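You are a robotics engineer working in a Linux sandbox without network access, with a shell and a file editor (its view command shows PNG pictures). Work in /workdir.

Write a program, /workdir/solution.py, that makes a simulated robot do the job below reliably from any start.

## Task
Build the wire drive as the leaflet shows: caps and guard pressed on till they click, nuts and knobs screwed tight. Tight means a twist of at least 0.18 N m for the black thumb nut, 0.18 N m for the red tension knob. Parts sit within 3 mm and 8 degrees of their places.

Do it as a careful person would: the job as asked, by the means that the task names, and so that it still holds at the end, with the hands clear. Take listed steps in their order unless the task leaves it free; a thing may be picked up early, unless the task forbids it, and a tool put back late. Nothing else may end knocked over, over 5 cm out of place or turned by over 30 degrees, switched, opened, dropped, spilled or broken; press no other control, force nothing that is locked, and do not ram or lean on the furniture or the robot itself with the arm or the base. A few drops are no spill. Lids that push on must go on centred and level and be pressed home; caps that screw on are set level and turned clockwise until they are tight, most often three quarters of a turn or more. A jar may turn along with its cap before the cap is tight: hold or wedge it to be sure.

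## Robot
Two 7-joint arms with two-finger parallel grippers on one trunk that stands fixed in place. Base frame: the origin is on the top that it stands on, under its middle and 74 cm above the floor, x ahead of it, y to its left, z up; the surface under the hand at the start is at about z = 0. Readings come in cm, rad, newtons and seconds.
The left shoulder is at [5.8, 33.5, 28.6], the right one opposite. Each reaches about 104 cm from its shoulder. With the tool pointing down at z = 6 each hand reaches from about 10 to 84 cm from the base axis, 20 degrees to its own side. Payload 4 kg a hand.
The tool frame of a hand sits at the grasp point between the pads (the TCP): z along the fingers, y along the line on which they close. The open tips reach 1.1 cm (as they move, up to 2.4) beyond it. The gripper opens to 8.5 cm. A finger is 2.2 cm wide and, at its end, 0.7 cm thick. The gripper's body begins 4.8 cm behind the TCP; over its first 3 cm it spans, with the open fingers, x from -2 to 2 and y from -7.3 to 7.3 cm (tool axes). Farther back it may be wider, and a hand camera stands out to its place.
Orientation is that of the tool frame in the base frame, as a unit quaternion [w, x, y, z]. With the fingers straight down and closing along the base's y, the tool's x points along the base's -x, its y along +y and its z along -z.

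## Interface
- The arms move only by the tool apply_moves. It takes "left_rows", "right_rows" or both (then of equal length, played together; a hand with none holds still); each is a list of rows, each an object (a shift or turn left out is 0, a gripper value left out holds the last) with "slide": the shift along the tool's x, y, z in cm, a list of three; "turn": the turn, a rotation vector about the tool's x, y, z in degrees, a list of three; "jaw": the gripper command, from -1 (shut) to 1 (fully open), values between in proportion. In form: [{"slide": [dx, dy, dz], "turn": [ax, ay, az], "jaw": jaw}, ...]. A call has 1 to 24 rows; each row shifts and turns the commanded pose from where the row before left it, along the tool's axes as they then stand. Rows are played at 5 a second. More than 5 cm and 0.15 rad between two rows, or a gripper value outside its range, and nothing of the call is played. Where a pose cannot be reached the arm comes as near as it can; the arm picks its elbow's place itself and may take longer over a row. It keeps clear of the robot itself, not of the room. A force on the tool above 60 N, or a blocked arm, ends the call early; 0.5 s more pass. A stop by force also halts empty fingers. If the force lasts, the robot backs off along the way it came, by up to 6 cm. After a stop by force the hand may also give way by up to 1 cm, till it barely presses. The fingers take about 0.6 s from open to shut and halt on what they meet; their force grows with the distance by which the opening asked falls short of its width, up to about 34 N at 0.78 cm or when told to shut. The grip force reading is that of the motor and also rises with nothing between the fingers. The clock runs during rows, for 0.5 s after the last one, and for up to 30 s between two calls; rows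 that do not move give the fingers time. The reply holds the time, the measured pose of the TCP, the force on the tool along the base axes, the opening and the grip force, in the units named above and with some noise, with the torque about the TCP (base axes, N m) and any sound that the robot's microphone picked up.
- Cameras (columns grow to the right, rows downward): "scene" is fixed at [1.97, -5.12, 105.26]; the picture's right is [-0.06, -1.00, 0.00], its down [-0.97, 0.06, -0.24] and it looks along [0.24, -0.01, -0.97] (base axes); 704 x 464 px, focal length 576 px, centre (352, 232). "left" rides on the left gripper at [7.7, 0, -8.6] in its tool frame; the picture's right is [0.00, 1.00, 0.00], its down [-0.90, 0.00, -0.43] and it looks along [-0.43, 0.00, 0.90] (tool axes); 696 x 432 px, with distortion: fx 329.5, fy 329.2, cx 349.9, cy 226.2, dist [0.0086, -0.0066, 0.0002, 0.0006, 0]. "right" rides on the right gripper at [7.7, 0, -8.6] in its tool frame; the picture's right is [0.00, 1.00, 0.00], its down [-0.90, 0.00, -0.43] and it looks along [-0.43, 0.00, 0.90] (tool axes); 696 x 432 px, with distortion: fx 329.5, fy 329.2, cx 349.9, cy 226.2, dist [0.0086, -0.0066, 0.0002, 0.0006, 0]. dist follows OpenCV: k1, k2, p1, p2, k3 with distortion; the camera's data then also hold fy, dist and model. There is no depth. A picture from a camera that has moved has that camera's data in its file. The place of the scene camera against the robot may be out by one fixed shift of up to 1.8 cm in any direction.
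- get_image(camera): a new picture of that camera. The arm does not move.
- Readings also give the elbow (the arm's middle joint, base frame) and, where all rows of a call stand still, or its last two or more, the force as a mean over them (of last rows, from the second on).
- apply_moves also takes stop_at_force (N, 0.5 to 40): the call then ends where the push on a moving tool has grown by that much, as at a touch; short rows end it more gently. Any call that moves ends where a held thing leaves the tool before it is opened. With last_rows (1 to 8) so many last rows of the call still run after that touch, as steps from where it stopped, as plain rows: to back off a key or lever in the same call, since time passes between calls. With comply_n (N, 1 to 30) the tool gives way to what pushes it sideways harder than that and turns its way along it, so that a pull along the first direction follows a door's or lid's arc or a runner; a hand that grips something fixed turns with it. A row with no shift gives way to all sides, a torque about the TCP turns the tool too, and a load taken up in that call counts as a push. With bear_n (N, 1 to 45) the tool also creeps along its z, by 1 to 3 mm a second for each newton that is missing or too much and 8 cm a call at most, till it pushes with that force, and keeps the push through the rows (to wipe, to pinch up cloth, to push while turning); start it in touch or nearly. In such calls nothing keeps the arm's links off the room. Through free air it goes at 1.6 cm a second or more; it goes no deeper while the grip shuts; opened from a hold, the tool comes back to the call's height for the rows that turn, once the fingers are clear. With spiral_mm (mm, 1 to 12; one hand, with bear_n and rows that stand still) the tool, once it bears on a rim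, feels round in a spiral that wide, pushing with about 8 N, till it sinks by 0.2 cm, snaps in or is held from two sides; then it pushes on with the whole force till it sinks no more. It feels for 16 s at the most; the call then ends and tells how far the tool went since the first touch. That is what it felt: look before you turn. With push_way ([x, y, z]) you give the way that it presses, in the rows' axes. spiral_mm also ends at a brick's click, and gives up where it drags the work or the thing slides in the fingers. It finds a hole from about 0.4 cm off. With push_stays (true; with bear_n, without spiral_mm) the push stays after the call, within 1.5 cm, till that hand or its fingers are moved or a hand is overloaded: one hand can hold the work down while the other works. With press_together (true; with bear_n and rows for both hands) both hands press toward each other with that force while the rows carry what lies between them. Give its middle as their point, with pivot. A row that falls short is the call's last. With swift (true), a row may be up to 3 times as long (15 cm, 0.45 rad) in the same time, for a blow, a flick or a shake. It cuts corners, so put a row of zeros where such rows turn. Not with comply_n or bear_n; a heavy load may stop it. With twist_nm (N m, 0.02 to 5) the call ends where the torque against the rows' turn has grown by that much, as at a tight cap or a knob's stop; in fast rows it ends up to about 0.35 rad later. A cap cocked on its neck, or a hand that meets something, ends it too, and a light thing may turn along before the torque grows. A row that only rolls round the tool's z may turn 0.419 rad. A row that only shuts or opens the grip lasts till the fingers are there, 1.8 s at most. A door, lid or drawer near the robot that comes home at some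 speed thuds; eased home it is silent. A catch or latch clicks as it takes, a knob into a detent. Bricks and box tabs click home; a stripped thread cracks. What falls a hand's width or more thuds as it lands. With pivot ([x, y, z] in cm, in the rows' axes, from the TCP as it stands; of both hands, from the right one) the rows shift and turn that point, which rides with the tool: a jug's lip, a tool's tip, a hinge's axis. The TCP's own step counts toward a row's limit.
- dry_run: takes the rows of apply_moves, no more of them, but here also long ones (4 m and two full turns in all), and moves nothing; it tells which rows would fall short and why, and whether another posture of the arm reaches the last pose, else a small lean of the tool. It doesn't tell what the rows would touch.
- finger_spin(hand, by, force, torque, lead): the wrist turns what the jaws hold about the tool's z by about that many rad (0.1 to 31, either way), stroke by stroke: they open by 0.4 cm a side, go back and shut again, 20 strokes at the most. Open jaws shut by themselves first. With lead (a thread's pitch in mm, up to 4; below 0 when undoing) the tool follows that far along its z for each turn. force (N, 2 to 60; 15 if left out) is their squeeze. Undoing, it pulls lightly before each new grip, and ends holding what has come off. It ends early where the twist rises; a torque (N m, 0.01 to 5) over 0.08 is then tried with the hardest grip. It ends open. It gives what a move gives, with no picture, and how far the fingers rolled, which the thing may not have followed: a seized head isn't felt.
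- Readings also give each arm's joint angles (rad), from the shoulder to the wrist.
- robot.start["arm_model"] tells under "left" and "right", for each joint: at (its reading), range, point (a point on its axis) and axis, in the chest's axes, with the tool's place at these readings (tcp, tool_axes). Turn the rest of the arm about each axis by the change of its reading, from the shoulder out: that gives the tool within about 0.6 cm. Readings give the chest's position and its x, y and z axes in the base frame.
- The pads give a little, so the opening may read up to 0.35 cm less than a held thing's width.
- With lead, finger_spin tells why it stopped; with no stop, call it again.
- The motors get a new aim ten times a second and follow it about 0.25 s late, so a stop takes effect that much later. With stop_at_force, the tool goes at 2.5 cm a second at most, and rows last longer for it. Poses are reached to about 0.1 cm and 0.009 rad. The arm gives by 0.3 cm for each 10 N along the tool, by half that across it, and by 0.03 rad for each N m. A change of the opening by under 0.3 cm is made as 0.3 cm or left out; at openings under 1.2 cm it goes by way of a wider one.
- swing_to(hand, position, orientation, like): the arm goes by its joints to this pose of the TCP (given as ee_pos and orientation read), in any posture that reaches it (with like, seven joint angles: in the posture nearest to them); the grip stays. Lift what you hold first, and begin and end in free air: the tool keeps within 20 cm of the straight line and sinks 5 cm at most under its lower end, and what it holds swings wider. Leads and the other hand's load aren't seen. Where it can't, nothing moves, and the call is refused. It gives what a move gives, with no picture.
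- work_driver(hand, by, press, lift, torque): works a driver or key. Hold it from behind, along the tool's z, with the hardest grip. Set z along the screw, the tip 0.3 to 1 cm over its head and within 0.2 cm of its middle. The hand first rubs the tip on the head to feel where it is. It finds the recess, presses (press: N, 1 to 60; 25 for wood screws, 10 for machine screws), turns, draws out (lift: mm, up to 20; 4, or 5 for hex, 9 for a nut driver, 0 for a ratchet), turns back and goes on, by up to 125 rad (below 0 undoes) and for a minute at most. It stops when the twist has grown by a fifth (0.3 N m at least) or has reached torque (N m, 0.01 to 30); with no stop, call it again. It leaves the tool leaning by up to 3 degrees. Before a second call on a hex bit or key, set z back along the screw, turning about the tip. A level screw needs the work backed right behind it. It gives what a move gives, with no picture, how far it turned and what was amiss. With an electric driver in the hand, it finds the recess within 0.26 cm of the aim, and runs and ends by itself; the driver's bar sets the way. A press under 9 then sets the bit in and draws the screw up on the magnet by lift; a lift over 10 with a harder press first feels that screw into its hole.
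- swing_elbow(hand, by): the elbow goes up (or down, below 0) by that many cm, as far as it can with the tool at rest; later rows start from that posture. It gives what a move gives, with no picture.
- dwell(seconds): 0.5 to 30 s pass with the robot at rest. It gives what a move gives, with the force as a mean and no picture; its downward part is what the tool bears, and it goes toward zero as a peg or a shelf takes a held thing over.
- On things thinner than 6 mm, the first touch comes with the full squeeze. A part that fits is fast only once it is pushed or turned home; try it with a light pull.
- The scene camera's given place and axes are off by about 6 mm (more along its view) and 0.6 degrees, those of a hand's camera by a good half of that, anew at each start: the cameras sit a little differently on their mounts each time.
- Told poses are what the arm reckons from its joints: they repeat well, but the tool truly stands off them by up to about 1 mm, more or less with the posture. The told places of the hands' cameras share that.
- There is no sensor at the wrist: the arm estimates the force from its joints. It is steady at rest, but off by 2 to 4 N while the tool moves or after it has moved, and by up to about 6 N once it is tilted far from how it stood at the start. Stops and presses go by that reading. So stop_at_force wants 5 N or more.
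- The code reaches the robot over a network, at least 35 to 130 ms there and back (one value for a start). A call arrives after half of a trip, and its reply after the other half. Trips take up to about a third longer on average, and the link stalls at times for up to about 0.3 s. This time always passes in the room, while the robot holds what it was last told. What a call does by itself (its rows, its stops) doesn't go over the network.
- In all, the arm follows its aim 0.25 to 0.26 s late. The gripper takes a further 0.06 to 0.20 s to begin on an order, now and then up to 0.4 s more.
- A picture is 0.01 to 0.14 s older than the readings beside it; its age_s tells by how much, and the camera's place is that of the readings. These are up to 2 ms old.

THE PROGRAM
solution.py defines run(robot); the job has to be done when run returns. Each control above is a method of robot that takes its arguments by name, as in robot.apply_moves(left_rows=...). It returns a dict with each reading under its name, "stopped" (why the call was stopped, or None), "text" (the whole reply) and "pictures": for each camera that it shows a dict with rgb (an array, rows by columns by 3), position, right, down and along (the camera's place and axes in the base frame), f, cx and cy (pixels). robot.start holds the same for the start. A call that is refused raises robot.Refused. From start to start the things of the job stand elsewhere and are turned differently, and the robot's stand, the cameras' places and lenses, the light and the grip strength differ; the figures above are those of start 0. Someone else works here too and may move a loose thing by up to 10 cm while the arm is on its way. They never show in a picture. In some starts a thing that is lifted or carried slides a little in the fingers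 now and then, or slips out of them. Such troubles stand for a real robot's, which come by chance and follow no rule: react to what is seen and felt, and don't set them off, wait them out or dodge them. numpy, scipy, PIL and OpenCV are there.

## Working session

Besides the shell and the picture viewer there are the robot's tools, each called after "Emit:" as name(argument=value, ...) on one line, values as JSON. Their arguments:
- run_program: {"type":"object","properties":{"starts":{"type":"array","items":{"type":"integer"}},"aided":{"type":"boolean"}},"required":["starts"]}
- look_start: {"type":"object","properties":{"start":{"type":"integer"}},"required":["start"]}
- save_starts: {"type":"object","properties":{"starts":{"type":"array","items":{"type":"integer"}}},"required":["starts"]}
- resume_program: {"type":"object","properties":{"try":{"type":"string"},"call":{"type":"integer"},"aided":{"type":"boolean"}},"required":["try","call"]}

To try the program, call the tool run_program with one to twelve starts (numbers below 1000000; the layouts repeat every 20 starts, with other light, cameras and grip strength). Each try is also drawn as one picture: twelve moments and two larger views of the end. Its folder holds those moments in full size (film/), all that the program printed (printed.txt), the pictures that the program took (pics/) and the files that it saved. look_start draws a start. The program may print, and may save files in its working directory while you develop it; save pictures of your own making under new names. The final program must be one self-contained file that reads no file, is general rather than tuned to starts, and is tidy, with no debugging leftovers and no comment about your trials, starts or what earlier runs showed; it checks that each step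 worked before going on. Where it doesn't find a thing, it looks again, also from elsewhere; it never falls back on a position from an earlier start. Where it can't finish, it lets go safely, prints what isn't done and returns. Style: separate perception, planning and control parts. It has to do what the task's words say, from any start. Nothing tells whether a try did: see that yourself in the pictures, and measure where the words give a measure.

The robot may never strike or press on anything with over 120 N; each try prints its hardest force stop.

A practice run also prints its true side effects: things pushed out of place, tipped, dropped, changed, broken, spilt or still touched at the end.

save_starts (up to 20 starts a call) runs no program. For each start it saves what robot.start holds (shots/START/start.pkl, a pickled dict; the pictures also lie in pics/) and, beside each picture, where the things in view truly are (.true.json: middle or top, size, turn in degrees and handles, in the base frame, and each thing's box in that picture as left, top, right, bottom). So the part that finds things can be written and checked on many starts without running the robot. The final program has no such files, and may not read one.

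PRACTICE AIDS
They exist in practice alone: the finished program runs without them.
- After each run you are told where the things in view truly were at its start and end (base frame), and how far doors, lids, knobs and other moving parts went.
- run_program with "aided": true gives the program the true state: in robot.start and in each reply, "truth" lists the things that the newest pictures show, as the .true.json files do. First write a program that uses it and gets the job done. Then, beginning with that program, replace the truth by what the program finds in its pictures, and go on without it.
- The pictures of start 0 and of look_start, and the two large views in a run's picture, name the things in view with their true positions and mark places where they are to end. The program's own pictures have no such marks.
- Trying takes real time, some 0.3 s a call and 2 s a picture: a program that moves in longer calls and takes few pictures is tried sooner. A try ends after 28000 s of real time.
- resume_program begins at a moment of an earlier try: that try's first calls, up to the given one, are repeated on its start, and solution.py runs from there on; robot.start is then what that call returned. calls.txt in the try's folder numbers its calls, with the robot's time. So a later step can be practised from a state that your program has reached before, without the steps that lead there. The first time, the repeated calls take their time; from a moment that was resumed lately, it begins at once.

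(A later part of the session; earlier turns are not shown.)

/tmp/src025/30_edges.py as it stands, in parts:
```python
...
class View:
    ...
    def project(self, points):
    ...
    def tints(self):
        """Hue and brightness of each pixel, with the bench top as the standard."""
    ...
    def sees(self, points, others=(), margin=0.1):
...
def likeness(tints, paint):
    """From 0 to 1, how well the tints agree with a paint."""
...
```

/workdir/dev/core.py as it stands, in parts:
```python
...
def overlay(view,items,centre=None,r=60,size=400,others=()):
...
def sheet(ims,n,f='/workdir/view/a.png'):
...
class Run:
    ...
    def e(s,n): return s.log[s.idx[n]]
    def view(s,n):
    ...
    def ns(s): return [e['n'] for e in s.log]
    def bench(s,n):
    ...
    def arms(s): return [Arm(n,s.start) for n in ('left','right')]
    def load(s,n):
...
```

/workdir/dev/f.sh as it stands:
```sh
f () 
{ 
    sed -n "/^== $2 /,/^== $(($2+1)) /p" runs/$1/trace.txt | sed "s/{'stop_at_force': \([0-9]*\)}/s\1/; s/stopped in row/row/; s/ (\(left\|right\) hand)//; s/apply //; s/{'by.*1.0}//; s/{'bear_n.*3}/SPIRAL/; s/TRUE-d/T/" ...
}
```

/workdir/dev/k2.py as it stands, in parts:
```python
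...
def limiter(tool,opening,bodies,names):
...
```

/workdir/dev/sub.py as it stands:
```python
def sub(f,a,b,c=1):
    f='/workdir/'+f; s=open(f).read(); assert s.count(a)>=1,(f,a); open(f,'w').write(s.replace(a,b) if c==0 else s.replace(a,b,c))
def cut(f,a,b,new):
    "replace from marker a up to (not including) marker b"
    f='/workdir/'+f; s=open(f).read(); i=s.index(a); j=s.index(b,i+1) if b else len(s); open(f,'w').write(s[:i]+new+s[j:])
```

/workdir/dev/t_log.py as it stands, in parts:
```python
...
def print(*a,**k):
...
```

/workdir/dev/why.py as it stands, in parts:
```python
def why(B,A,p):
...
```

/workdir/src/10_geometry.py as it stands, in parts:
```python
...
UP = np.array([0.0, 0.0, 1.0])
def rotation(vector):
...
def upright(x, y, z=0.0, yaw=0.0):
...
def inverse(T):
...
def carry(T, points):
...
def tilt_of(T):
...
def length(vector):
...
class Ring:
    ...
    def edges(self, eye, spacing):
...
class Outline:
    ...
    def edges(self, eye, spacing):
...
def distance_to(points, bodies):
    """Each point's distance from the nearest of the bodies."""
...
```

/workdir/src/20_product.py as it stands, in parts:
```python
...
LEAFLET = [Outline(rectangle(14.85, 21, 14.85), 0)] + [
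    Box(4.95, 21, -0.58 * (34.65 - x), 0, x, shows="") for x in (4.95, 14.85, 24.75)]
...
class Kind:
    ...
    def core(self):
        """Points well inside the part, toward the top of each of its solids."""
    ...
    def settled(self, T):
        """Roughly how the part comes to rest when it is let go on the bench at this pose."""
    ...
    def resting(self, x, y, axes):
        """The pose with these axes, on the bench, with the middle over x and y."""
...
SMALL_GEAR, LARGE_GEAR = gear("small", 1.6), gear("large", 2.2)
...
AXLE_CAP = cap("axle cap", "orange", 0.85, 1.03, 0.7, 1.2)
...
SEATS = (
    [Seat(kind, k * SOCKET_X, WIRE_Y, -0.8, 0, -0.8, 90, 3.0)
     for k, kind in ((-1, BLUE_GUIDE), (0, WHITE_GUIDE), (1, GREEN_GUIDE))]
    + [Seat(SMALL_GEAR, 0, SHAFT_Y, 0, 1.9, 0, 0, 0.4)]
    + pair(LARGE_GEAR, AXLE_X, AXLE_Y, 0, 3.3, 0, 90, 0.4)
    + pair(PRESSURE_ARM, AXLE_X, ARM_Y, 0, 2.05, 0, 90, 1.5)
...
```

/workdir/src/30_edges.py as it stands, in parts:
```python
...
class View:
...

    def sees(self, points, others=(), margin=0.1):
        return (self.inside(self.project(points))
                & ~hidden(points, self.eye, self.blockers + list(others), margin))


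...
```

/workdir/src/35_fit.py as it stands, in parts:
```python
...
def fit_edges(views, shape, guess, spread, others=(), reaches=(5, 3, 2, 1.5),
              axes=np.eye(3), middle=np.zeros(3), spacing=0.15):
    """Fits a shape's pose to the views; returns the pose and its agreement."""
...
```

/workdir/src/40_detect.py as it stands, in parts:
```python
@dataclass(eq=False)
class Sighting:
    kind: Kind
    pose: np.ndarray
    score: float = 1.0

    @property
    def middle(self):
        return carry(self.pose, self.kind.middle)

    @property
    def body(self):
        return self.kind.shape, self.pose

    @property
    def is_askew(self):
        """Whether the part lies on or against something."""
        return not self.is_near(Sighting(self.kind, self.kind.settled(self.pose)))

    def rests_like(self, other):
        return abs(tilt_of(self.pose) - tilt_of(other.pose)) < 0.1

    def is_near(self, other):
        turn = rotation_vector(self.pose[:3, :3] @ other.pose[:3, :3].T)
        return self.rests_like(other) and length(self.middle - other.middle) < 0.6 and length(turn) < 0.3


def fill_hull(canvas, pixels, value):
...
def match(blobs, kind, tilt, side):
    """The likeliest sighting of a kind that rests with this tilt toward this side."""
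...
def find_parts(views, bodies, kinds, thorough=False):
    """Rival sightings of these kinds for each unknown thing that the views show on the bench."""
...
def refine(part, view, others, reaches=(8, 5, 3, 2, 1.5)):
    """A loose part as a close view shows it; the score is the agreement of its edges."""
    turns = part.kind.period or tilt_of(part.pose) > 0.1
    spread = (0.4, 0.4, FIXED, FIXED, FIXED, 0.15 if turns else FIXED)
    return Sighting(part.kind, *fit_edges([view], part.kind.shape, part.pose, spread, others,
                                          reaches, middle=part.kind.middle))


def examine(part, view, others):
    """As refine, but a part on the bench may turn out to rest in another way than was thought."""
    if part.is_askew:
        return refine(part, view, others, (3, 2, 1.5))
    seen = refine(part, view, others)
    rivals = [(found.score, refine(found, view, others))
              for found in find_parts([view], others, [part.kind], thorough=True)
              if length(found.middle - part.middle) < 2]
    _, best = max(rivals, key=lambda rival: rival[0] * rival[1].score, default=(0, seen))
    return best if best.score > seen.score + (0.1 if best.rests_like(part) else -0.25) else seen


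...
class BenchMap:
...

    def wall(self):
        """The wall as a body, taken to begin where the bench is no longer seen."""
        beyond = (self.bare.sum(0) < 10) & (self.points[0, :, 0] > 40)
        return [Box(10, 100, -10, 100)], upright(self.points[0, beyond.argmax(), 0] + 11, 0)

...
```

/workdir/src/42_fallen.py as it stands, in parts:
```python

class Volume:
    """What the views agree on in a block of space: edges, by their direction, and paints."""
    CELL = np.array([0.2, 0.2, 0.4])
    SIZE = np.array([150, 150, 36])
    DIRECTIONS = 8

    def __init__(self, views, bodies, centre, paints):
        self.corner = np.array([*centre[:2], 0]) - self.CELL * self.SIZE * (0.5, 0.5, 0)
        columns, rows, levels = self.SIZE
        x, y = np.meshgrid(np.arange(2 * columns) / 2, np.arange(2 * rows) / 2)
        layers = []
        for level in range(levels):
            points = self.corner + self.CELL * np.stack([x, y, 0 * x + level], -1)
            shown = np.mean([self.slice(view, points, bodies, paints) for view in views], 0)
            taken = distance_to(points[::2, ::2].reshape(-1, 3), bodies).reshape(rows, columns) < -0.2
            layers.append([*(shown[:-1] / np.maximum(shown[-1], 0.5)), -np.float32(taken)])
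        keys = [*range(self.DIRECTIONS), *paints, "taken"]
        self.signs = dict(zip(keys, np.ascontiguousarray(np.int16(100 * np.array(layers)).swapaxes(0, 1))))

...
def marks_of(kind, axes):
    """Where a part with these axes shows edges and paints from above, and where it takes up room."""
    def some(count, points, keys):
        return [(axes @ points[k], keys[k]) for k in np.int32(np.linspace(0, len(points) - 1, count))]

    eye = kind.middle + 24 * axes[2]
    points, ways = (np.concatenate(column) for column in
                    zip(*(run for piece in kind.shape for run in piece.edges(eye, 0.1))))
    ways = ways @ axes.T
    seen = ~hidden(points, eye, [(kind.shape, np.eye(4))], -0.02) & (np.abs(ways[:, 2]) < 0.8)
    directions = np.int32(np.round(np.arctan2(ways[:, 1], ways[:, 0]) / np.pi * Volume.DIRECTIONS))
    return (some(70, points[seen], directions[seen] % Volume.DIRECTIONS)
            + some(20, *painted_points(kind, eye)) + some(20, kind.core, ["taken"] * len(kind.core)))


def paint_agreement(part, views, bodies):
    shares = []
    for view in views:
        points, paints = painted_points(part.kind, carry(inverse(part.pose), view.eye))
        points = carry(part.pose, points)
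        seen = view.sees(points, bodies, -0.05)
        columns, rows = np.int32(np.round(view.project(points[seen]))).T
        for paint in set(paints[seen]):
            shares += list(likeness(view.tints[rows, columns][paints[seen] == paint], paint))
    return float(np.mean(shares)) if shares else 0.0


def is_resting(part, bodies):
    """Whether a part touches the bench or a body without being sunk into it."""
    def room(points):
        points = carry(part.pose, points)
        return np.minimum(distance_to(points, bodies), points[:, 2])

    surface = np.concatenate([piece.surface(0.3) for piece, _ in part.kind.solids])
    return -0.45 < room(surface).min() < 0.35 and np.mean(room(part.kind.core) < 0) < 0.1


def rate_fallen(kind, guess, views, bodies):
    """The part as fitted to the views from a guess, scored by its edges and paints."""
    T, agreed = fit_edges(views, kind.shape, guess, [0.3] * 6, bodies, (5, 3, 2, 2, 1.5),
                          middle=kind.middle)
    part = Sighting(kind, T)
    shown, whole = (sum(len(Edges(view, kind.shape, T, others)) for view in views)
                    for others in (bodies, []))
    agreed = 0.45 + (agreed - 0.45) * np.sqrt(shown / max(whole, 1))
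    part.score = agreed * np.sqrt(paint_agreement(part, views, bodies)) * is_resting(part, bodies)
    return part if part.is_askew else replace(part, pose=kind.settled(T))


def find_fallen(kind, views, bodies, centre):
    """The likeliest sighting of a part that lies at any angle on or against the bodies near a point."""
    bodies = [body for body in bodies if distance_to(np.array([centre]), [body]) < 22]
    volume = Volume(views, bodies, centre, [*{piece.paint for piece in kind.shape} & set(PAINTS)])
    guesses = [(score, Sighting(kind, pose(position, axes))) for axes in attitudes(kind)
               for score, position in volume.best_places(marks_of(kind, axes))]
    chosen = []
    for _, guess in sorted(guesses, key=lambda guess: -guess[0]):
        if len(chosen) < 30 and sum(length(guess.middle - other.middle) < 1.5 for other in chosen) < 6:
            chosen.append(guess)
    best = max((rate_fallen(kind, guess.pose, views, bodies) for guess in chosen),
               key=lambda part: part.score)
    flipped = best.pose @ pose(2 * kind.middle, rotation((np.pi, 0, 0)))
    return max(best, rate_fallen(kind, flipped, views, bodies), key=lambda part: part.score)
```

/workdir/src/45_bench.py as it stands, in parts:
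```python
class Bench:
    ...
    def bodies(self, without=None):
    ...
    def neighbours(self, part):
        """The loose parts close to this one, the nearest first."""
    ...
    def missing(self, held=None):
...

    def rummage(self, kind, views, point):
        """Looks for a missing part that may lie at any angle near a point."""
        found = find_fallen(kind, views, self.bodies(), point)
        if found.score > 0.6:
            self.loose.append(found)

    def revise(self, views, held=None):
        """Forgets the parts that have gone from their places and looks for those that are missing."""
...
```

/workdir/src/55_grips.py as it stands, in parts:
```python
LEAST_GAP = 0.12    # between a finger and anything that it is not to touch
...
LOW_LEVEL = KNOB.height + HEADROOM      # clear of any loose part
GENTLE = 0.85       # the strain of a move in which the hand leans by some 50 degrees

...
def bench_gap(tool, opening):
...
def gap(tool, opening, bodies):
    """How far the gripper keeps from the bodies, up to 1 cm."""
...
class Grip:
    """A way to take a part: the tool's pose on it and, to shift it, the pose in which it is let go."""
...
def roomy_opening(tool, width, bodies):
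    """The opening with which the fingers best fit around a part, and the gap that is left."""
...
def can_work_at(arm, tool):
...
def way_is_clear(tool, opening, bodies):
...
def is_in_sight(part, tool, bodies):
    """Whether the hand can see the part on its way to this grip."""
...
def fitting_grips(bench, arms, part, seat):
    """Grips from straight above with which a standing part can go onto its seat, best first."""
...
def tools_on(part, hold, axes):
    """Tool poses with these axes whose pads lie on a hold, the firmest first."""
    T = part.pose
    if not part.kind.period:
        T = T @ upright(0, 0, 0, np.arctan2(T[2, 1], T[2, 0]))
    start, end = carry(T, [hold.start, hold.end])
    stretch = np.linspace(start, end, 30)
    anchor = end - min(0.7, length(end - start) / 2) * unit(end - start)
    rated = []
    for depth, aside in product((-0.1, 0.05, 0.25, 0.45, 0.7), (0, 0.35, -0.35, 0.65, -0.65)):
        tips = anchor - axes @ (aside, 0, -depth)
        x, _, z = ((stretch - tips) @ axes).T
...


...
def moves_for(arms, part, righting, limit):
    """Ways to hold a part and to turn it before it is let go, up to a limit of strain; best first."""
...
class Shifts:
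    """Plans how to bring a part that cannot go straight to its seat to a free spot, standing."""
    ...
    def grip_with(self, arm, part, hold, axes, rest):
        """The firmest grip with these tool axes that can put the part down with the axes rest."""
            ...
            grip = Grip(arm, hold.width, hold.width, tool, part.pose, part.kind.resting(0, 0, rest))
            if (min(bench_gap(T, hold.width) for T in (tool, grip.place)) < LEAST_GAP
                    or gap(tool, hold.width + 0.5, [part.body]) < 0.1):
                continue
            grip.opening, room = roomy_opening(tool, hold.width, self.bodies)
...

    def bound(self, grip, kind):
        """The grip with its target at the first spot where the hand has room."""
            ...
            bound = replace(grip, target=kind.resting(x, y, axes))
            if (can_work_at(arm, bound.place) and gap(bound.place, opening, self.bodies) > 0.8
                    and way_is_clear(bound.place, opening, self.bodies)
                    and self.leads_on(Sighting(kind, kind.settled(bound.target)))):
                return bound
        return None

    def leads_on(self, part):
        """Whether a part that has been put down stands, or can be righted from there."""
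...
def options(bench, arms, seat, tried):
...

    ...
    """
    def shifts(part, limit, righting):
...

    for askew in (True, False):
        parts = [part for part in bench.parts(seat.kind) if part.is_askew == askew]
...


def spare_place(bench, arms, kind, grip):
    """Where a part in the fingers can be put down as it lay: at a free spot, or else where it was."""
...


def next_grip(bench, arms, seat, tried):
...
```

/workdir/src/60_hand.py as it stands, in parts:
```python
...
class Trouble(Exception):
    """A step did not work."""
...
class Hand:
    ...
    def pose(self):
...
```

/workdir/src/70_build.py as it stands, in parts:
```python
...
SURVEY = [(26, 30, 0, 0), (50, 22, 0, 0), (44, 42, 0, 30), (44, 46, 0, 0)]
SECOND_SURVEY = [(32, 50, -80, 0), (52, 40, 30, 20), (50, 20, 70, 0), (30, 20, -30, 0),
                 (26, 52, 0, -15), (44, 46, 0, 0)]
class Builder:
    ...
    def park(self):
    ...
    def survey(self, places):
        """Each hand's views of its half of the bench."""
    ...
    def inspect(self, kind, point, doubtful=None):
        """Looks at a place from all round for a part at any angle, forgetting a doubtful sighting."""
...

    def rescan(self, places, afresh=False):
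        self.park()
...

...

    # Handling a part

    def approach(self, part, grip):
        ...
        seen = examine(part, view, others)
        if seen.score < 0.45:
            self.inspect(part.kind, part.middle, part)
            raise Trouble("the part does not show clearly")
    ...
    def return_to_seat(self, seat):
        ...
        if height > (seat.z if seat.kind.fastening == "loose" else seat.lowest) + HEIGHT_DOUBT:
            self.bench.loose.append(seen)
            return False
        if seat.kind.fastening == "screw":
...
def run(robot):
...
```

```bash
cd /workdir; cat > /tmp/e.py <<'E'
exec(open('/workdir/dev/sub.py').read())
f='src/55_grips.py'
sub(f,'''            if (min(bench_gap(T, hold.width) for T in (tool, grip.place)) < LEAST_GAP
                    or gap(tool, hold.width + 0.5, [part.body]) < 0.1):
''','''            if (bench_gap(tool, hold.width) < LEAST_GAP or bench_gap(grip.place, hold.width) < -DROP
                    or gap(tool, hold.width + 0.5, [part.body]) < 0.1):
''')
sub(f,'''GENTLE = ''','''DROP = 0.25         # how far a part may fall where the fingers would meet the bench before it
GENTLE = ''')
f='src/40_detect.py'
sub(f,'''class Sighting:
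    kind: Kind
    pose: np.ndarray
    score: float = 1.0
''','''class Sighting:
    """A part at a pose: disputed if views have differed on how it rests, sure if seen all round."""
    kind: Kind
    pose: np.ndarray
    score: float = 1.0
    disputed: bool = False
    sure: bool = False
''')
sub(f,'''    return Sighting(part.kind, *fit_edges([view], part.kind.shape, part.pose, spread, others,
                                          reaches, middle=part.kind.middle))
''','''    T, agreed = fit_edges([view], part.kind.shape, part.pose, spread, others, reaches,
                          middle=part.kind.middle)
    return replace(part, pose=T, score=agreed)
''')
sub(f,'''    seen = refine(part, view, others)
    rivals''','''    seen = refine(part, view, others)
    if part.sure:
        return seen
    rivals''')
sub(f,'''    return best if best.score > seen.score + (0.1 if best.rests_like(part) else -0.25) else seen
''','''    if best.score > seen.score + (0.1 if best.rests_like(part) else -0.25):
        return replace(best, disputed=part.disputed or not best.rests_like(part))
    return seen
''')
f='src/42_fallen.py'
sub(f,'''    best = max((rate_fallen''','''    chosen += [found for found in find_parts(views, bodies, [kind], thorough=True)
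               if length(found.middle - centre) < 15]
    best = max((rate_fallen''')
sub(f,'    part = Sighting(kind, T)\n','    part = Sighting(kind, T, sure=True)\n')
f='src/70_build.py'
sub(f,'        if seen.score < 0.45:\n','        if seen.score < 0.45 or (part.disputed and not seen.rests_like(part)):\n')
E
python3 /tmp/e.py; export OMP_NUM_THREADS=1 OPENBLAS_NUM_THREADS=1; sed -i 's/^for kind in (.*):$/for kind in (AXLE_CAP,GUARD,SMALL_GEAR,PRESSURE_ARM):/' dev/k5.py; timeout 280 python3 dev/k5.py;  . dev/f.sh; W=170 f 027_start54 4 900 | grep -v "^ #" | head -24;  W=170 f 027_start54 5 900 | grep -v "^ #" | head -24
```

```text
axle cap 90 0  [w1.7 -15>59 t16 9s] | [w1.7 35>-39 t16 9s] | [w1.7 -10>64 t16 10s]
axle cap 180 0  [w1.7 55>-35 t90 50s] [w1.7 -30>44 t16 10s] | [w1.7 55>-35 t90 50s] [w1.7 -30>44 t16 10s] | [w1.7 55>-35 t90 53s] [w1.7 -30>44 t16 10s]
ear guard 90 0  [w3.0 5>5 t90 0s] [w3.0 -40>50 t0 0s] | [w3.0 5>5 t90 0s] [w3.0 -40>50 t0 0s] | [w3.0 5>5 t90 0s] [w3.0 -40>50 t0 0s]
ear guard 180 0  [w3.0 -40>50 t90 0s] [w3.0 50>-40 t0 0s] | [w3.0 50>-40 t90 0s] [w3.0 50>-40 t0 0s] | [w3.0 -40>50 t90 0s] [w3.0 50>-40 t0 0s]
mall gear 90 0  [w3.2 5>5 t90 0s] [w3.2 -40>50 t0 0s] | [w3.2 5>5 t90 0s] [w3.2 -40>50 t0 0s] | [w3.2 5>5 t90 0s] [w3.2 -40>50 t0 0s]
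ssure arm 90 90  [w1.0 5>5 t90 0s] [w1.0 -40>50 t0 0s] | [w1.0 5>5 t90 0s] [w1.0 -40>50 t0 0s] | [w1.0 5>5 t90 0s] [w1.0 -40>50 t0 0s]
ssure arm 115 90  [w1.0 -5>20 t90 0s] [w1.0 -40>50 t0 0s] | [w1.0 -5>20 t90 0s] [w1.0 -40>50 t0 0s] | [w1.0 -5>20 t90 0s] [w1.0 -40>50 t0 0s]
== 4 large gear cpu 20
  grip ('large gear [33.69 32.08  0.56] 0.81', 'left', 'direct', 'open 6.0', 'lean 0')
  seen large gear [33.7  32.01  0.56] 0.73 [ 0.01 -0.07  0.  ] T [0.   0.09 0.04] tilt 0
DROP large gear [-9.13  0.06  7.13]
!! large gear: let go for practice
- recover
  revise gone: [] new: ['large gear*90 [31.56 14.71  2.19] 0.42'] missing []
  grip ('large gear [18.43  6.26  0.56] 0.74', 'left', 'direct', 'open 6.0', 'lean 0')
  seen large gear [18.43  6.25  0.56] 0.68 [-0.   -0.01 -0.  ] T [ 0.07 -0.05  0.04] tilt 0
- insert
  held [ 0.01  0.03 -0.  ] [-0.  0.  0.] 0.69 T [0.04 0.02 0.09] tilt 0
  housing [ 0.   -0.04  0.07] -0.10
    part at [-3.61 -0.61 -0.1 ]
  housing [ 0.02  0.06 -0.05] -0.12
  onseat [-0.   -0.01  0.09] tilt 0.8 0.66 T [ 0.07 -0.01 -0.08] tilt 0
== 5 large gear cpu 22
== 5 large gear cpu 22
  grip ('large gear*90 [31.56 14.71  2.19] 0.42', 'left', 'shift', 'open 5.0', 'lean 5')
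  seen large gear*90 [31.25 14.92  2.19] 0.67 [-0.31  0.21 -0.  ] T [ 0.35 -0.42  0.01] tilt 72
- put_down
  held [-0.08  0.05 -0.  ] [-0.  0.  0.] 0.42 T [-0.15  0.48  0.03] tilt 73
    part at [-27.5    8.56  -2.2 ]
  grip ('large gear*90 [40.05 32.04  2.19] 1.00', 'left', 'shift', 'open 6.0', 'lean -40')
  revise gone: ['large gear*90 [40.05 32.04  2.19] 1.00'] new: ['large gear [39.24 35.43  0.56] 0.86'] missing []
  grip ('large gear [39.24 35.43  0.56] 0.86', 'left', 'direct', 'open 6.0', 'lean 0')
  seen large gear [39.15 35.57  0.56] 0.73 [-0.09  0.14  0.  ] T [0.05 0.03 0.04] tilt 0
DROP large gear [-3.35  0.9   7.14]
!! large gear: let go for practice
- recover
  truth [([-3.6, 20.6, -2.2], 90), ([-3.6, -0.6, 0.6], 0)]
  housing [ 0.01 -0.01 -0.06] 0.22
  onseat [-0.01  0.01  2.78] tilt 1.2 0.00 T [ 0.03  7.18 -2.71] tilt 0
  truth [([-3.6, 20.7, -2.2], 90), ([-3.6, -0.5, 0.6], 0)]
  truth [([-3.6, 20.7, -2.2], 90), ([-3.6, -0.5, 0.6], 0)]
  fallen large gear [30.95  7.6   4.96] 0.00 askew [-3.6  -0.6   0.59] T [ 0.05 -0.    0.04] tilt 0
  truth [([-3.6, 20.7, -2.2], 90), ([-3.6, -0.5, 0.6], 0)]
  fallen large gear*8 [30.86  7.53  5.03] 0.00 askew [-3.53 -0.69  0.66] T [ 0.14  0.07 -0.03] tilt 0
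  truth [([-3.6, 20.7, -2.2], 90), ([-3.6, -0.5, 0.6], 0)]
  revise gone: [] new: ['gear guard [ 31.15 -16.92   0.69] 0.84', 'black thumb nut [14.91 15.89  1.5 ] 0.83', 'grooved feed roll [44.89 17.76  0.57] 0.83', 'grooved feed 
  truth [([-3.6, 20.7, -2.2], 90), ([-3.6, -0.5, 0.6], 0)]
```

```bash
cd /workdir; export OMP_NUM_THREADS=1 OPENBLAS_NUM_THREADS=1; cat > dev/k6.py <<'E'
exec(open('/workdir/dev/core.py').read())
import cProfile,pstats
R=Run('027_start49'); B=R.bench(466); A=R.arms(); kind=AXLE_CAP; seat=SEATS[14]
p=Sighting(kind,kind.resting(40,-30,rotation((0,0,2))@rotation((0,np.radians(90),0)))); B.loose=[p]
cProfile.run('next_grip(B,A,seat,[])','/tmp/prof'); pstats.Stats('/tmp/prof').sort_stats('cumtime').print_stats(14)
print([(k,round(np.degrees(np.arctan2(m[2][2,0],-m[2][2,2])))) for k,m in enumerate(moves_for(A,p,True,np.inf)) if Shifts(B,A,p).grip_with(m[0],p,m[1],m[2],m[3]@p.pose[:3,:3])][:30],len(moves_for(A,p,True,np.inf)))
E
timeout 500 python3 dev/k6.py | cut -c1-400 | grep -v "^$"
```

```text
Fri Dec 25 17:47:22 2026    /tmp/prof
         12114069 function calls (12113971 primitive calls) in 13.373 seconds
   Ordered by: cumulative time
   List reduced from 245 to 14 due to restriction <14>
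   ncalls  tottime  percall  cumtime  percall filename:lineno(function)
        1    0.000    0.000   13.375   13.375 {built-in method builtins.exec}
        1    0.000    0.000   13.375   13.375 <string>:1(<module>)
        1    0.000    0.000   13.375   13.375 /workdir/src/55_grips.py:339(next_grip)
        2    0.000    0.000   13.375    6.688 /workdir/src/55_grips.py:340(<genexpr>)
        1    0.000    0.000   13.375   13.375 {built-in method builtins.next}
        2    0.000    0.000   13.375    6.688 /workdir/src/55_grips.py:310(options)
        4    0.000    0.000   13.374    3.344 /workdir/src/55_grips.py:316(shifts)
     94/4    0.003    0.000   13.356    3.339 /workdir/src/55_grips.py:266(grips)
       43    0.022    0.001   12.577    0.292 /workdir/src/55_grips.py:289(bound)
     6511    1.379    0.000    9.391    0.001 /workdir/src/55_grips.py:31(gap)
     3160    0.004    0.000    7.076    0.002 {built-in method builtins.all}
     1001    0.011    0.000    6.581    0.007 /workdir/src/55_grips.py:132(way_is_clear)
     6006    0.005    0.000    6.538    0.001 /workdir/src/55_grips.py:135(<genexpr>)
  1215789    3.025    0.000    3.025    0.000 {method 'reduce' of 'numpy.ufunc' objects}
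[(25, 35), (33, 30), (46, -10), (58, 35), (59, -10), (67, 30), (77, 25), (82, -10), (85, 20), (90, -5), (95, 15), (104, 0), (105, 10), (114, 5), (138, -5), (144, -10), (146, 0), (156, 5)] 300
```

```bash
cd /workdir; export OMP_NUM_THREADS=1 OPENBLAS_NUM_THREADS=1; cat > /tmp/e.py <<'E'
exec(open('/workdir/dev/sub.py').read())
f='src/55_grips.py'
sub(f,'''            if (can_work_at(arm, bound.place) and gap(bound.place, opening, self.bodies) > 0.8
                    and way_is_clear(bound.place, opening, self.bodies)
                    and self.leads_on(Sighting(kind, kind.settled(bound.target)))):
''','''            if (can_work_at(arm, bound.place) and self.leads_on(Sighting(kind, kind.settled(bound.target)))
                    and gap(bound.place, opening, self.bodies) > 0.8
                    and way_is_clear(bound.place, opening, self.bodies)):
''')
E
python3 /tmp/e.py; sed -i 's/^for kind in (.*):$/for kind in (AXLE_CAP,):/' dev/k5.py; python3 dev/k5.py; cat > dev/k7.py <<'E'
exec(open('/workdir/dev/core.py').read())
R=Run('027_start54'); P=np.array([52.2,7.6,2.2]); ns=R.ns(); k=next(i for i,n in enumerate(ns) if R.e(n)['fitted']==5); ims=[]
for n in ns[k+3:k+45]:
    v=R.view(n)
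    if v.sees(P[None])[0] and len(ims)<12:
        B=R.bench(n); im=overlay(v,[B.fixtures[-1]],centre=P,r=70,size=300); cv2.putText(im,str(n),(5,20),0,.6,(0,0,255),2); ims.append(im)
sheet(ims,4)
E
python3 dev/k7.py
```

```text
axle cap 90 0  [w1.7 -15>59 t16 4s] | [w1.7 35>-39 t16 3s] | [w1.7 -10>64 t16 3s]
axle cap 180 0  [w1.7 55>-35 t90 9s] [w1.7 -30>44 t16 3s] | [w1.7 55>-35 t90 10s] [w1.7 -30>44 t16 3s] | [w1.7 55>-35 t90 9s] [w1.7 -30>44 t16 3s]
```

View /workdir/view/a.png

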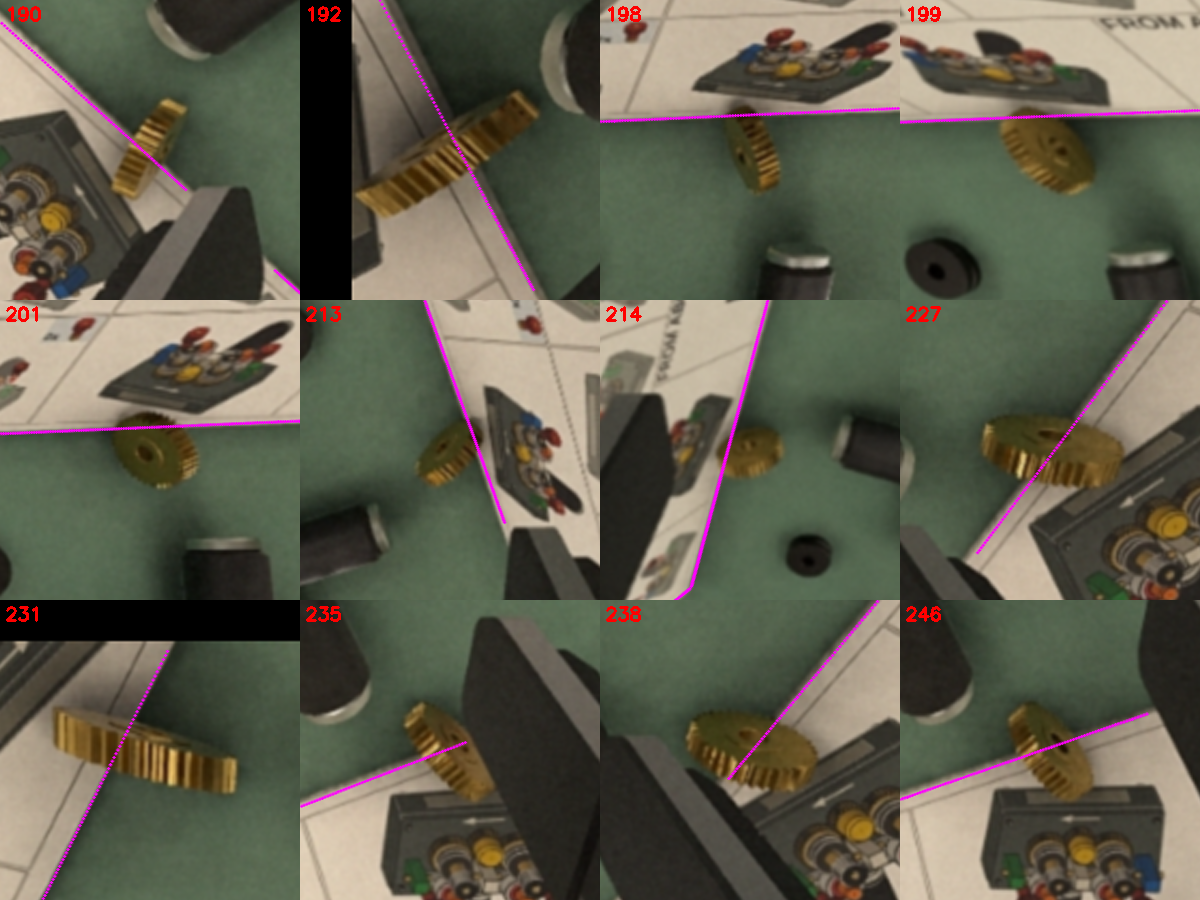

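```bash
cd /workdir; . dev/f.sh; grep -n "^== \|^!!" runs/027_start56/trace.txt | tail -14 | cut -c1-100; W=190 f 027_start56 4 1900 | grep -v "^ #" | head -34; W=190 f 027_start56 5 1900 | grep -v "^ #" | head -24
```

```text
32:== 0 blue wire guide cpu 12
70:== 1 white wire guide cpu 13
107:== 2 green wire guide cpu 14
129:== 3 small gear cpu 15
149:== 4 large gear cpu 16
159:!! large gear: let go for practice
266:!! large gear: the part does not go onto its seat
297:!! large gear: the part does not go onto its seat
338:!! large gear: the part does not go onto its seat
382:!! large gear: the part does not go onto its seat
426:!! large gear: the part does not go onto its seat
467:!! large gear: the part does not go onto its seat
507:!! large gear: the part does not go onto its seat
508:!! Not finished, because the large gear could not be fitted. Still to fit: large gear, large gea
== 4 large gear cpu 16
  grip ('large gear [34.89 24.18  0.56] 0.77', 'left', 'direct', 'open 6.0', 'lean 0')
  seen large gear [34.87 24.21  0.56] 0.68 [-0.01  0.03 -0.  ] T [ 0.03 -0.01  0.04] tilt 0
DROP large gear [-3.58 -0.6   7.26]
!! large gear: let go for practice
- recover
  truth [([-21.4, -13.9, -3.8], 0), ([-4.4, 0.3, 2.2], 107)]
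  housing [ 0.02 -0.01  0.02] -0.17
  onseat [-0.   -0.01  0.01] tilt 0.6 0.00 T [0.88 0.75 1.61] tilt 107
  truth [([-21.4, -14.0, -3.8], 0), ([-4.4, 0.3, 2.2], 107)]
  truth [([-21.4, -14.0, -3.8], 0), ([-4.4, 0.3, 2.2], 107)]
  fallen large gear*73 [26.91  3.43  6.56] 0.75 askew [-4.39  0.27  2.14] T [-0.01 -0.03  0.04] tilt 107
  grip ('large gear [12.76 20.51  0.56] 0.79', 'left', 'shift', 'open 6.0', 'lean -25')
  seen large gear [12.66 20.59  0.56] 0.69 [-0.09  0.08 -0.  ] T [ 0.04 -0.09  0.04] tilt 0
- put_down
  held [ 0.02  0.02 -0.  ] [ 0. -0. -0.] 0.68 T [-0.01  0.09  0.02] tilt 0
    part at [-20.99  13.43  -4.44]
  grip ('large gear [40.13 19.98  0.56] 1.00', 'left', 'direct', 'open 6.0', 'lean 0')
  seen large gear [40.11 20.03  0.56] 0.68 [-0.02  0.05 -0.  ] T [-0.01 -0.03  0.04] tilt 0
- insert
  held [-0.13 -0.03 -0.  ] [0. 0. 0.] 0.58 T [-0.08 -0.15  0.17] tilt 1
  housing [ 0.01 -0.01 -0.01] 0.15
    part at [-3.45 -0.62  3.6 ]
    part at [-3.31 -0.63  3.27]
    part at [-3.31 -0.63  3.27]
    part at [-3.3  -0.71  3.26]
    part at [-3.33 -0.72  3.25]
    part at [-3.29 -0.85  3.17]
    part at [-3.31 -0.84  3.18]
    part at [-2.8  -0.67  2.96]
    part at [-2.82 -0.68  3.91]
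!! large gear: the part does not go onto its seat
- recover
- put_down
```

```bash
cd /workdir; export OMP_NUM_THREADS=1 OPENBLAS_NUM_THREADS=1; cat > dev/k8.py <<'E'
exec(open('/workdir/dev/core.py').read()); exec(open('/workdir/dev/why.py').read())
R=Run('027_start56'); A=R.arms(); n=next(n for n in R.ns() if any(Sighting(KINDS[k],T).is_askew for k,T,_ in R.e(n)['loose'])); B=R.bench(n)
p=next(p for p in B.loose if p.is_askew); print(n,p.middle,why(B,A,p)); o=next_grip(B,A,SEATS[4],[]); print(o and (o[0].middle,o[1].width))
S=Shifts(B,A,p)
for arm,hold,axes,turn in moves_for(A,p,False,np.inf)[:200]:
    if hold.across and can_work_at(arm,pose(p.middle+2*UP,axes)):
        for tool in tools_on(p,hold,axes)[:1]:
            g=Grip(arm,hold.width,hold.width,tool,p.pose,p.kind.resting(0,0,p.pose[:3,:3]))
            print(arm.name,axes[:,2].round(2),'%.2f %.2f'%(bench_gap(g.place,1.15),gap(tool,1.65,[p.body])),np.round(roomy_opening(tool,1.15,S.bodies),2),way_is_clear(tool,2.1,S.bodies),is_in_sight(p,tool,S.bodies),bool(S.bound(g,p.kind)))
E
python3 dev/k8.py | head -20
```

```text
160 [26.91   3.431  6.558] {'l room': 178, 'r room': 140, 'r reach': 112, 'l reach': 74}
(array([26.91 ,  3.431,  6.558]), 4.4)
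```

```bash
cd /workdir; export OMP_NUM_THREADS=1 OPENBLAS_NUM_THREADS=1; cat > /tmp/e.py <<'E'
exec(open('/workdir/dev/sub.py').read())
f='src/55_grips.py'
sub(f,'''        T = T @ upright(0, 0, 0, np.arctan2(T[2, 1], T[2, 0]))
''','''        toward_hand = -axes[:, 2] @ T[:3, :3]
        T = T @ upright(0, 0, 0, np.arctan2(toward_hand[1], toward_hand[0]))
''')
cut(f,'    for askew in (True, False):','def spare_place','''    parts = bench.parts(seat.kind)
    parts = [part for part in parts if part.is_askew] or parts
    for part in parts:
        yield from ((part, grip) for grip in fitting_grips(bench, arms, part, seat))
    for limit, righting, part in product((GENTLE, np.inf), (True, False), parts):
        yield from shifts(part, limit, righting)
    for part in parts:
        for neighbour in bench.neighbours(part):
            yield from shifts(neighbour, np.inf, False)


''')
f='src/45_bench.py'
sub(f,'''    def rummage(self''','''    def odd_spots(self, paint, views):
        """The few places on the bench, apart from known things, where the views agree on a paint."""
        level = self.map.points[cv2.dilate(np.uint8(self.map.bare), np.ones((5, 5))) > 0]
        points = np.concatenate([level + UP * height for height in (0.6, 1.6)])
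        points = points[distance_to(points, self.bodies()) > 0.6]
        votes, chances = np.zeros(len(points)), np.ones(len(points))
        for view in views:
            seen = view.sees(points, self.bodies(), 0.2)
            votes[seen] += likeness(view.tints_at(points[seen]), paint)
            chances += seen
        spots = []
        for k in np.argsort(-votes / chances)[:60]:
            if votes[k] > 0.45 * chances[k] and all(length(points[k] - spot) > 10 for spot in spots):
                spots.append(points[k])
        return spots[:2]

    def rummage(self''')
f='src/30_edges.py'
sub(f,'''    def sees(''','''    def tints_at(self, points):
        columns, rows = np.int32(np.round(self.project(points))).T
        return self.tints[rows, columns]

    def sees(''')
sub('src/40_detect.py','''    columns, rows = np.int32(np.round(view.project(points[seen]))).T
    return float(likeness(view.tints[rows, columns], paint).mean())''','''    return float(likeness(view.tints_at(points[seen]), paint).mean())''')
sub('src/42_fallen.py','''        columns, rows = np.int32(np.round(view.project(points[seen]))).T
        for paint in set(paints[seen]):
            shares += list(likeness(view.tints[rows, columns][paints[seen] == paint], paint))''','''        for paint in set(paints[seen]):
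            shares += list(likeness(view.tints_at(points[seen & (paints == paint)]), paint))''')
f='src/70_build.py'
cut(f,'    def rescan(self','    # Handling a part','''    def rescan(self, places):
        self.park()
        views = sum(self.survey(places), [])
        self.bench.revise(views)
        return views

    def search(self, kind):
        """Looks ever harder, on the bench and on the housing, until no part of a kind is missing."""
        bench, last_place, views = self.bench, self.hand.last_place, []
        for places in (SURVEY, SECOND_SURVEY):
            if kind in bench.missing():
                views += self.rescan(places)
        if kind in bench.missing():
            for point in [carry(bench.housing, (0, 2, 0)), *bench.odd_spots(kind.paint, views), last_place]:
                if kind in bench.missing():
                    self.inspect(kind, point)
        if kind in bench.missing():
            bench.loose = [part for part in bench.loose if part.sure]
            self.rescan(SURVEY)
        if not bench.parts(kind):
            raise Trouble("the part was not found")

''')
sub(f,'self.bench.loose.append(seen)\n            return False','self.bench.loose.append(replace(seen, sure=True))\n            return False')
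E
python3 /tmp/e.py; cat > dev/k9.py <<'E'
exec(open('/workdir/dev/core.py').read())
import time
R=Run('027_start54'); ns=R.ns(); sv=[n for n in ns if R.e(n)['fitted']==5 and abs(R.e(n)['pose'][2,3]-34)<.5][:20]; V=[R.view(n) for n in sv]; B=R.bench(sv[-1])
for kind in KINDS:
    t=time.time(); print(kind.paint,[s.round(0).tolist() for s in B.odd_spots(kind.paint,V)],'%.1fs'%(time.time()-t),end='; ')
print()
for old in list(B.loose):
    B.loose.remove(old); s=B.odd_spots(old.kind.paint,V); print(old.kind.name[-8:],[round(length(x-old.middle),1) for x in s],end='; '); B.loose.append(old)
print()
for m in (227,235):
    k=ns.index(m); V=[R.view(n) for n in ns[k:k+5]]
    f=find_fallen(LARGE_GEAR,V,B.bodies(),np.array([52,8,1.])); print(f.middle,f.score,np.degrees(tilt_of(f.pose)),f.is_askew)
B.loose.append(f); o=next_grip(B,R.arms(),SEATS[5],[]); print(o and (o[1].width,o[1].tool[:3,2]))
E
python3 dev/k9.py; python3 dev/k8.py | head -3; python3 dev/h3.py | cut -c1-160
```

```text
blue [[62.0, 69.0, 1.0], [67.0, -62.0, 2.0]] 2.5s; white [[54.0, 2.0, 2.0], [2.0, -5.0, 2.0]] 2.3s; green [] 2.3s; brass [[25.0, 69.0, 2.0], [36.0, -62.0, 2.0]] 2.3s; brass [[25.0, 69.0, 2.0], [36.0, -62.0, 2.0]] 2.3s; steel [[54.0, 1.0, 2.0], [2.0, 5.0, 2.0]] 2.4s; black [[2.0, 5.0, 2.0], [11.0, -31.0, 2.0]] 2.3s; seal [[43.0, -12.0, 2.0]] 2.3s; yellow [[51.0, 7.0, 1.0], [33.0, -17.0, 2.0]] 2.4s; orange [[39.0, -13.0, 2.0]] 2.4s; black [[2.0, 5.0, 2.0], [11.0, -31.0, 2.0]] 2.4s; red [[43.0, -12.0, 2.0]] 2.3s; 
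ar guard [1.4, 31.1]; sure arm [2.3, 41.8]; eed roll [1.3, 18.6]; eed roll [1.5, 44.8]; axle cap [1.2]; ure roll [1.5, 35.4]; ure roll [1.3, 27.1]; humb nut [39.7, 0.9]; ion knob [0.6]; sure arm [1.0, 23.8]; axle cap [1.3, 15.0]; ion knob [0.8, 20.0]; humb nut [16.9, 0.2]; 
[52.19   6.836  2.314] 0.5057441191788812 102.56132531866133 True
[54.327  0.19   4.576] 0.5959463612869165 82.6408585443278 True
(1.15, array([-0.107, -0.112, -0.988]))
160 [26.91   3.431  6.558] {'l room': 178, 'r room': 140, 'r reach': 112, 'l reach': 74}
(array([26.91 ,  3.431,  6.558]), 4.4)Traceback (most recent call last):
  File "/workdir/dev/h3.py", line 6, in <module>
    F=find_fallen(kind,vs,B.bodies(),c); p=F[0]
                                           ~^^^
TypeError: 'Sighting' object is not subscriptable
```

```bash
cd /workdir; export OMP_NUM_THREADS=1 OPENBLAS_NUM_THREADS=1; cat > /tmp/e.py <<'E'
exec(open('/workdir/dev/sub.py').read())
f='src/45_bench.py'
sub(f,'''        level = self.map.points[cv2.dilate(np.uint8(self.map.bare), np.ones((5, 5))) > 0]
        points = np.concatenate([level + UP * height for height in (0.6, 1.6)])
''','''        points = np.concatenate([self.map.top() + UP * height for height in (0.6, 1.6)])
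''')
sub(f,'return spots[:2]','return spots[:3]')
f='src/40_detect.py'
sub(f,'''    def wall(self):''','''    def top(self):
        """The points of the bench's top, bare or not, short of its edges."""
        canvas = np.zeros(self.bare.shape, np.uint8)
        solid = cv2.erode(np.uint8(self.bare), np.ones((7, 7)), borderValue=0)
        fill_hull(canvas, np.argwhere(solid)[:, ::-1], 1)
        return self.points[canvas > 0]

    def wall(self):''')
f='src/42_fallen.py'
sub(f,'''            taken = distance_to(points[::2, ::2].reshape(-1, 3), bodies).reshape(rows, columns) < -0.2
            layers.append([*(shown[:-1] / np.maximum(shown[-1], 0.5)), -np.float32(taken)])
        keys = [*range(self.DIRECTIONS), *paints, "taken"]
''','''            cells = points[::2, ::2].reshape(-1, 3)
            barred = (distance_to(cells, bodies) < -0.2) | (above_support(cells, bodies) > 4.5)
            layers.append([*(shown[:-1] / np.maximum(shown[-1], 0.5)),
                           -np.float32(barred).reshape(rows, columns)])
        keys = [*range(self.DIRECTIONS), *paints, "barred"]
''')
sub(f,'["taken"] * len','["barred"] * len')
sub(f,'''class Volume:''','''def above_support(points, bodies):
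    """Each point's distance from the bench or from a body that can bear a part."""
    return np.minimum(distance_to(points, [body for body in bodies if body[0] is not LEAFLET]), points[:, 2])


class Volume:''')
cut(f,'def is_resting','def rate_fallen','''def is_resting(part, bodies):
    """Whether a part touches the bench or a body without being sunk into it."""
    surface = np.concatenate([piece.surface(0.3) for piece, _ in part.kind.solids])
    return (-0.45 < above_support(carry(part.pose, surface), bodies).min() < 0.35
            and np.mean(distance_to(carry(part.pose, part.kind.core), bodies) < 0) < 0.1)


''')
E
python3 /tmp/e.py; python3 dev/k9.py; sed -i 's/; p=F\[0\]/; p=F/' dev/h3.py; cat dev/h3.py; python3 dev/h3.py | cut -c1-160
```

```text
blue [] 2.3s; white [[54.0, 2.0, 2.0], [2.0, -5.0, 2.0], [11.0, -31.0, 2.0]] 2.0s; green [] 2.0s; brass [[52.0, 8.0, 2.0]] 2.0s; brass [[52.0, 8.0, 2.0]] 2.0s; steel [[54.0, 2.0, 2.0], [2.0, 5.0, 2.0], [11.0, -31.0, 2.0]] 2.0s; black [[2.0, 5.0, 2.0], [11.0, -31.0, 2.0], [11.0, 35.0, 2.0]] 2.0s; seal [[43.0, -12.0, 2.0]] 2.0s; yellow [[51.0, 7.0, 1.0], [33.0, -17.0, 2.0]] 2.0s; orange [[39.0, -13.0, 2.0]] 2.0s; black [[2.0, 5.0, 2.0], [11.0, -31.0, 2.0], [11.0, 35.0, 2.0]] 2.0s; red [[43.0, -12.0, 2.0]] 2.0s; 
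ar guard [1.4, 31.1]; sure arm [2.5, 42.3, 27.6]; eed roll [1.3, 18.6, 44.6]; eed roll [1.2, 44.8, 59.4]; axle cap [1.2]; ure roll [1.5, 35.4]; ure roll [1.3, 27.1]; humb nut [39.7, 0.9, 60.9]; ion knob [0.6]; sure arm [1.0, 23.8, 44.2]; axle cap [1.3, 15.0]; ion knob [0.8, 20.0]; humb nut [16.9, 0.2, 47.0]; 
[52.19   6.836  2.314] 0.5057441191788812 102.56132531866133 True
[50.92   7.043  2.191] 0.4049314720096495 89.99999999999628 False
(4.4, array([ 0.025, -0.083, -0.996]))
exec(open('/workdir/dev/core.py').read())
import time
C=[]
for r,ns in [('024_start39',(357,359,361)),('020_start17',(314,316,318)),('020_start14',(221,223,225))]:
    R=Run(r); B=R.bench(ns[0]); kind=SEATS[len(B.fitted)].kind; vs=[R.view(n) for n in ns]; c=R.e(ns[1])['pose'][:3,3]*(1,1,0)
    F=find_fallen(kind,vs,B.bodies(),c); p=F
    print(r,[round(q.score,2) for q in F if length(q.middle-p.middle)>1.5][:3])
    C.append((r,ns[0],p.pose))
    B.loose=[q for q in B.loose if q.kind is not kind]+[p]; t=time.time()
    o=next_grip(B,R.arms(),SEATS[len(B.fitted)],[])
    print(o and (o[1].arm.name,o[1].width,o[1].opening,o[1].tool[:3,2],o[1].target is None),time.time()-t)
pickle.dump(C,open('/tmp/fallen3.pkl','wb'))Traceback (most recent call last):
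  File "/workdir/dev/h3.py", line 7, in <module>
    print(r,[round(q.score,2) for q in F if length(q.middle-p.middle)>1.5][:3])
                                       ^
TypeError: 'Sighting' object is not iterable
```

```bash
cd /workdir; export OMP_NUM_THREADS=1 OPENBLAS_NUM_THREADS=1; sed -i 's/points = points\[distance_to(points, self.bodies()) > 0.6\]/points = points[distance_to(points, self.bodies()) > 1.1]/' src/45_bench.py; sed -i 's/print(r,\[round.*/print(r,p.score,p.middle)/' dev/h3.py; python3 dev/h3.py | cut -c1-160; grep -h "^  fallen" runs/027_start*/trace.txt | python3 -c "
import sys,re,numpy as np
o=[]
for l in sys.stdin:
    m=re.match(r'  fallen (.*?) \[.*?\] (-?[\d.]+) (\w+) \[(.*?)\] ?(TRUE-d \[(.*?)\])?',l)
    d=np.linalg.norm([float(x) for x in m[6].split()]) if m[6] else -1
    o.append((float(m[2]),round(float(d),1),m[1][-10:]))
print(' '.join('%.2f/%s/%s'%x for x in sorted(set(o)) if 0.25<x[0]<0.8))"
```

```text
024_start39 0.7917734953026732 [33.837 -1.787  6.57 ]
None 184.10752153396606
020_start17 0.8365540279863429 [ 30.978 -20.961   8.314]
('right', 2.5, 4.1, array([ 0.076,  0.043, -0.996]), False) 0.059552907943725586
020_start14 0.7363347093241418 [26.348 -7.458  1.819]
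('right', 1.15, 2.75, array([ 0.042,  0.077, -0.996]), False) 0.5538852214813232
0.26/36.5/ure arm*92 0.28/34.0/re arm*139 0.30/33.5/re arm*134 0.41/2.8/ge gear*77 0.42/2.8/ge gear*76 0.44/2.3/ge gear*59 0.45/10.2/axle cap*9 0.72/0.0/umb nut*74 0.72/0.4/xle cap*21 0.73/0.1/ feed roll 0.73/0.2/axle cap*7 0.74/0.1/ feed roll 0.74/0.1/large gear 0.74/0.3/xle cap*10 0.74/0.3/xle cap*11 0.74/0.4/xle cap*13 0.75/0.1/ feed roll 0.75/0.1/ge gear*73 0.75/0.2/axle cap*9 0.75/0.3/axle cap*7 0.76/0.1/ feed roll 0.76/0.3/axle cap*6 0.77/0.1/ feed roll 0.77/0.1/ge gear*29 0.77/14.1/le cap*169 0.78/0.1/ feed roll
```

```bash
cd /workdir; export OMP_NUM_THREADS=1 OPENBLAS_NUM_THREADS=1; sed -i 's/if found.score > 0.6:/if found.score > 0.55:/' src/45_bench.py; cat > dev/k10.py <<'E'
exec(open('/workdir/dev/core.py').read()); exec(open('/workdir/dev/k2.py').read().split('\n',1)[1].split('for run')[0])
r,n,T=pickle.load(open('/tmp/fallen3.pkl','rb'))[0]; R=Run(r); B=R.bench(n); A=R.arms(); p=Sighting(AXLE_CAP,T)
print(len(B.fitted),inverse(B.housing)@T)
sheet([overlay(R.view(m),[],centre=p.middle,r=70,size=450) for m in (357,359,361)],3)
bodies=B.bodies(); names=['fix%d'%k for k in range(len(B.fixtures))]+['housing']+[s.kind.name for s in B.fitted]+['loose '+q.kind.name for q in B.loose]
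res=[]
for arm,hold,axes,turn in moves_for(A[1:],p,False,np.inf):
    for k,tool in enumerate(tools_on(p,hold,axes)):
        res.append((gap(tool,hold.width+.4,bodies),k,arm,hold,tool))
res.sort(key=lambda r:-r[0]); print(len(res))
for g,k,arm,hold,tool in res[:24:3]:
    L=inverse(B.housing)@tool
    print('  %.2f'%g,k,arm.name,hold.width,'z',L[:3,2].round(2),'y',L[:3,1].round(2),limiter(tool,hold.width+.4,bodies,names))
E
timeout 500 python3 dev/k10.py
```

```text
14 [[ 0.184 -0.226 -0.957  6.339]
 [-0.037 -0.974  0.223  2.095]
 [-0.982 -0.005 -0.188  2.262]
 [ 0.     0.     0.     1.   ]]
5083
  -0.02 16 right 1.7 z [-0.25  0.06 -0.97] y [-0.23 -0.97 -0.  ] (-0.02, 'grooved feed roll', 0, [-0.2, 1.7, 0.0])
  -0.04 16 right 1.7 z [-0.33  0.08 -0.94] y [-0.23 -0.97 -0.  ] (-0.04, 'housing', 8, [0.9, -1.0, 0.0])
  -0.07 16 right 1.7 z [-0.41  0.1  -0.91] y [-0.23 -0.97 -0.  ] (-0.07, 'green wire guide', 1, [1.1, 1.0, -1.2])
  -0.10 15 right 1.7 z [-0.08  0.02 -1.  ] y [-0.23 -0.97 -0.  ] (-0.1, 'grooved feed roll', 0, [-0.9, 1.7, 0.0])
  -0.11 16 right 1.7 z [-0.08  0.02 -1.  ] y [-0.23 -0.97 -0.  ] (-0.11, 'grooved feed roll', 0, [-0.4, 1.7, 0.0])
  -0.12 15 right 1.7 z [ 0.69 -0.16 -0.71] y [0.23 0.97 0.  ] (-0.12, 'green wire guide', 1, [-0.9, -1.0, 0.0])
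  -0.13 15 right 1.7 z [-0.17  0.04 -0.98] y [0.23 0.97 0.  ] (-0.13, 'green wire guide', 1, [-1.1, -1.0, -1.0])
  -0.16 16 right 1.7 z [ 0.49 -0.11 -0.87] y [0.23 0.97 0.  ] (-0.16, 'grooved feed roll', 0, [1.1, -1.7, -0.4])
```

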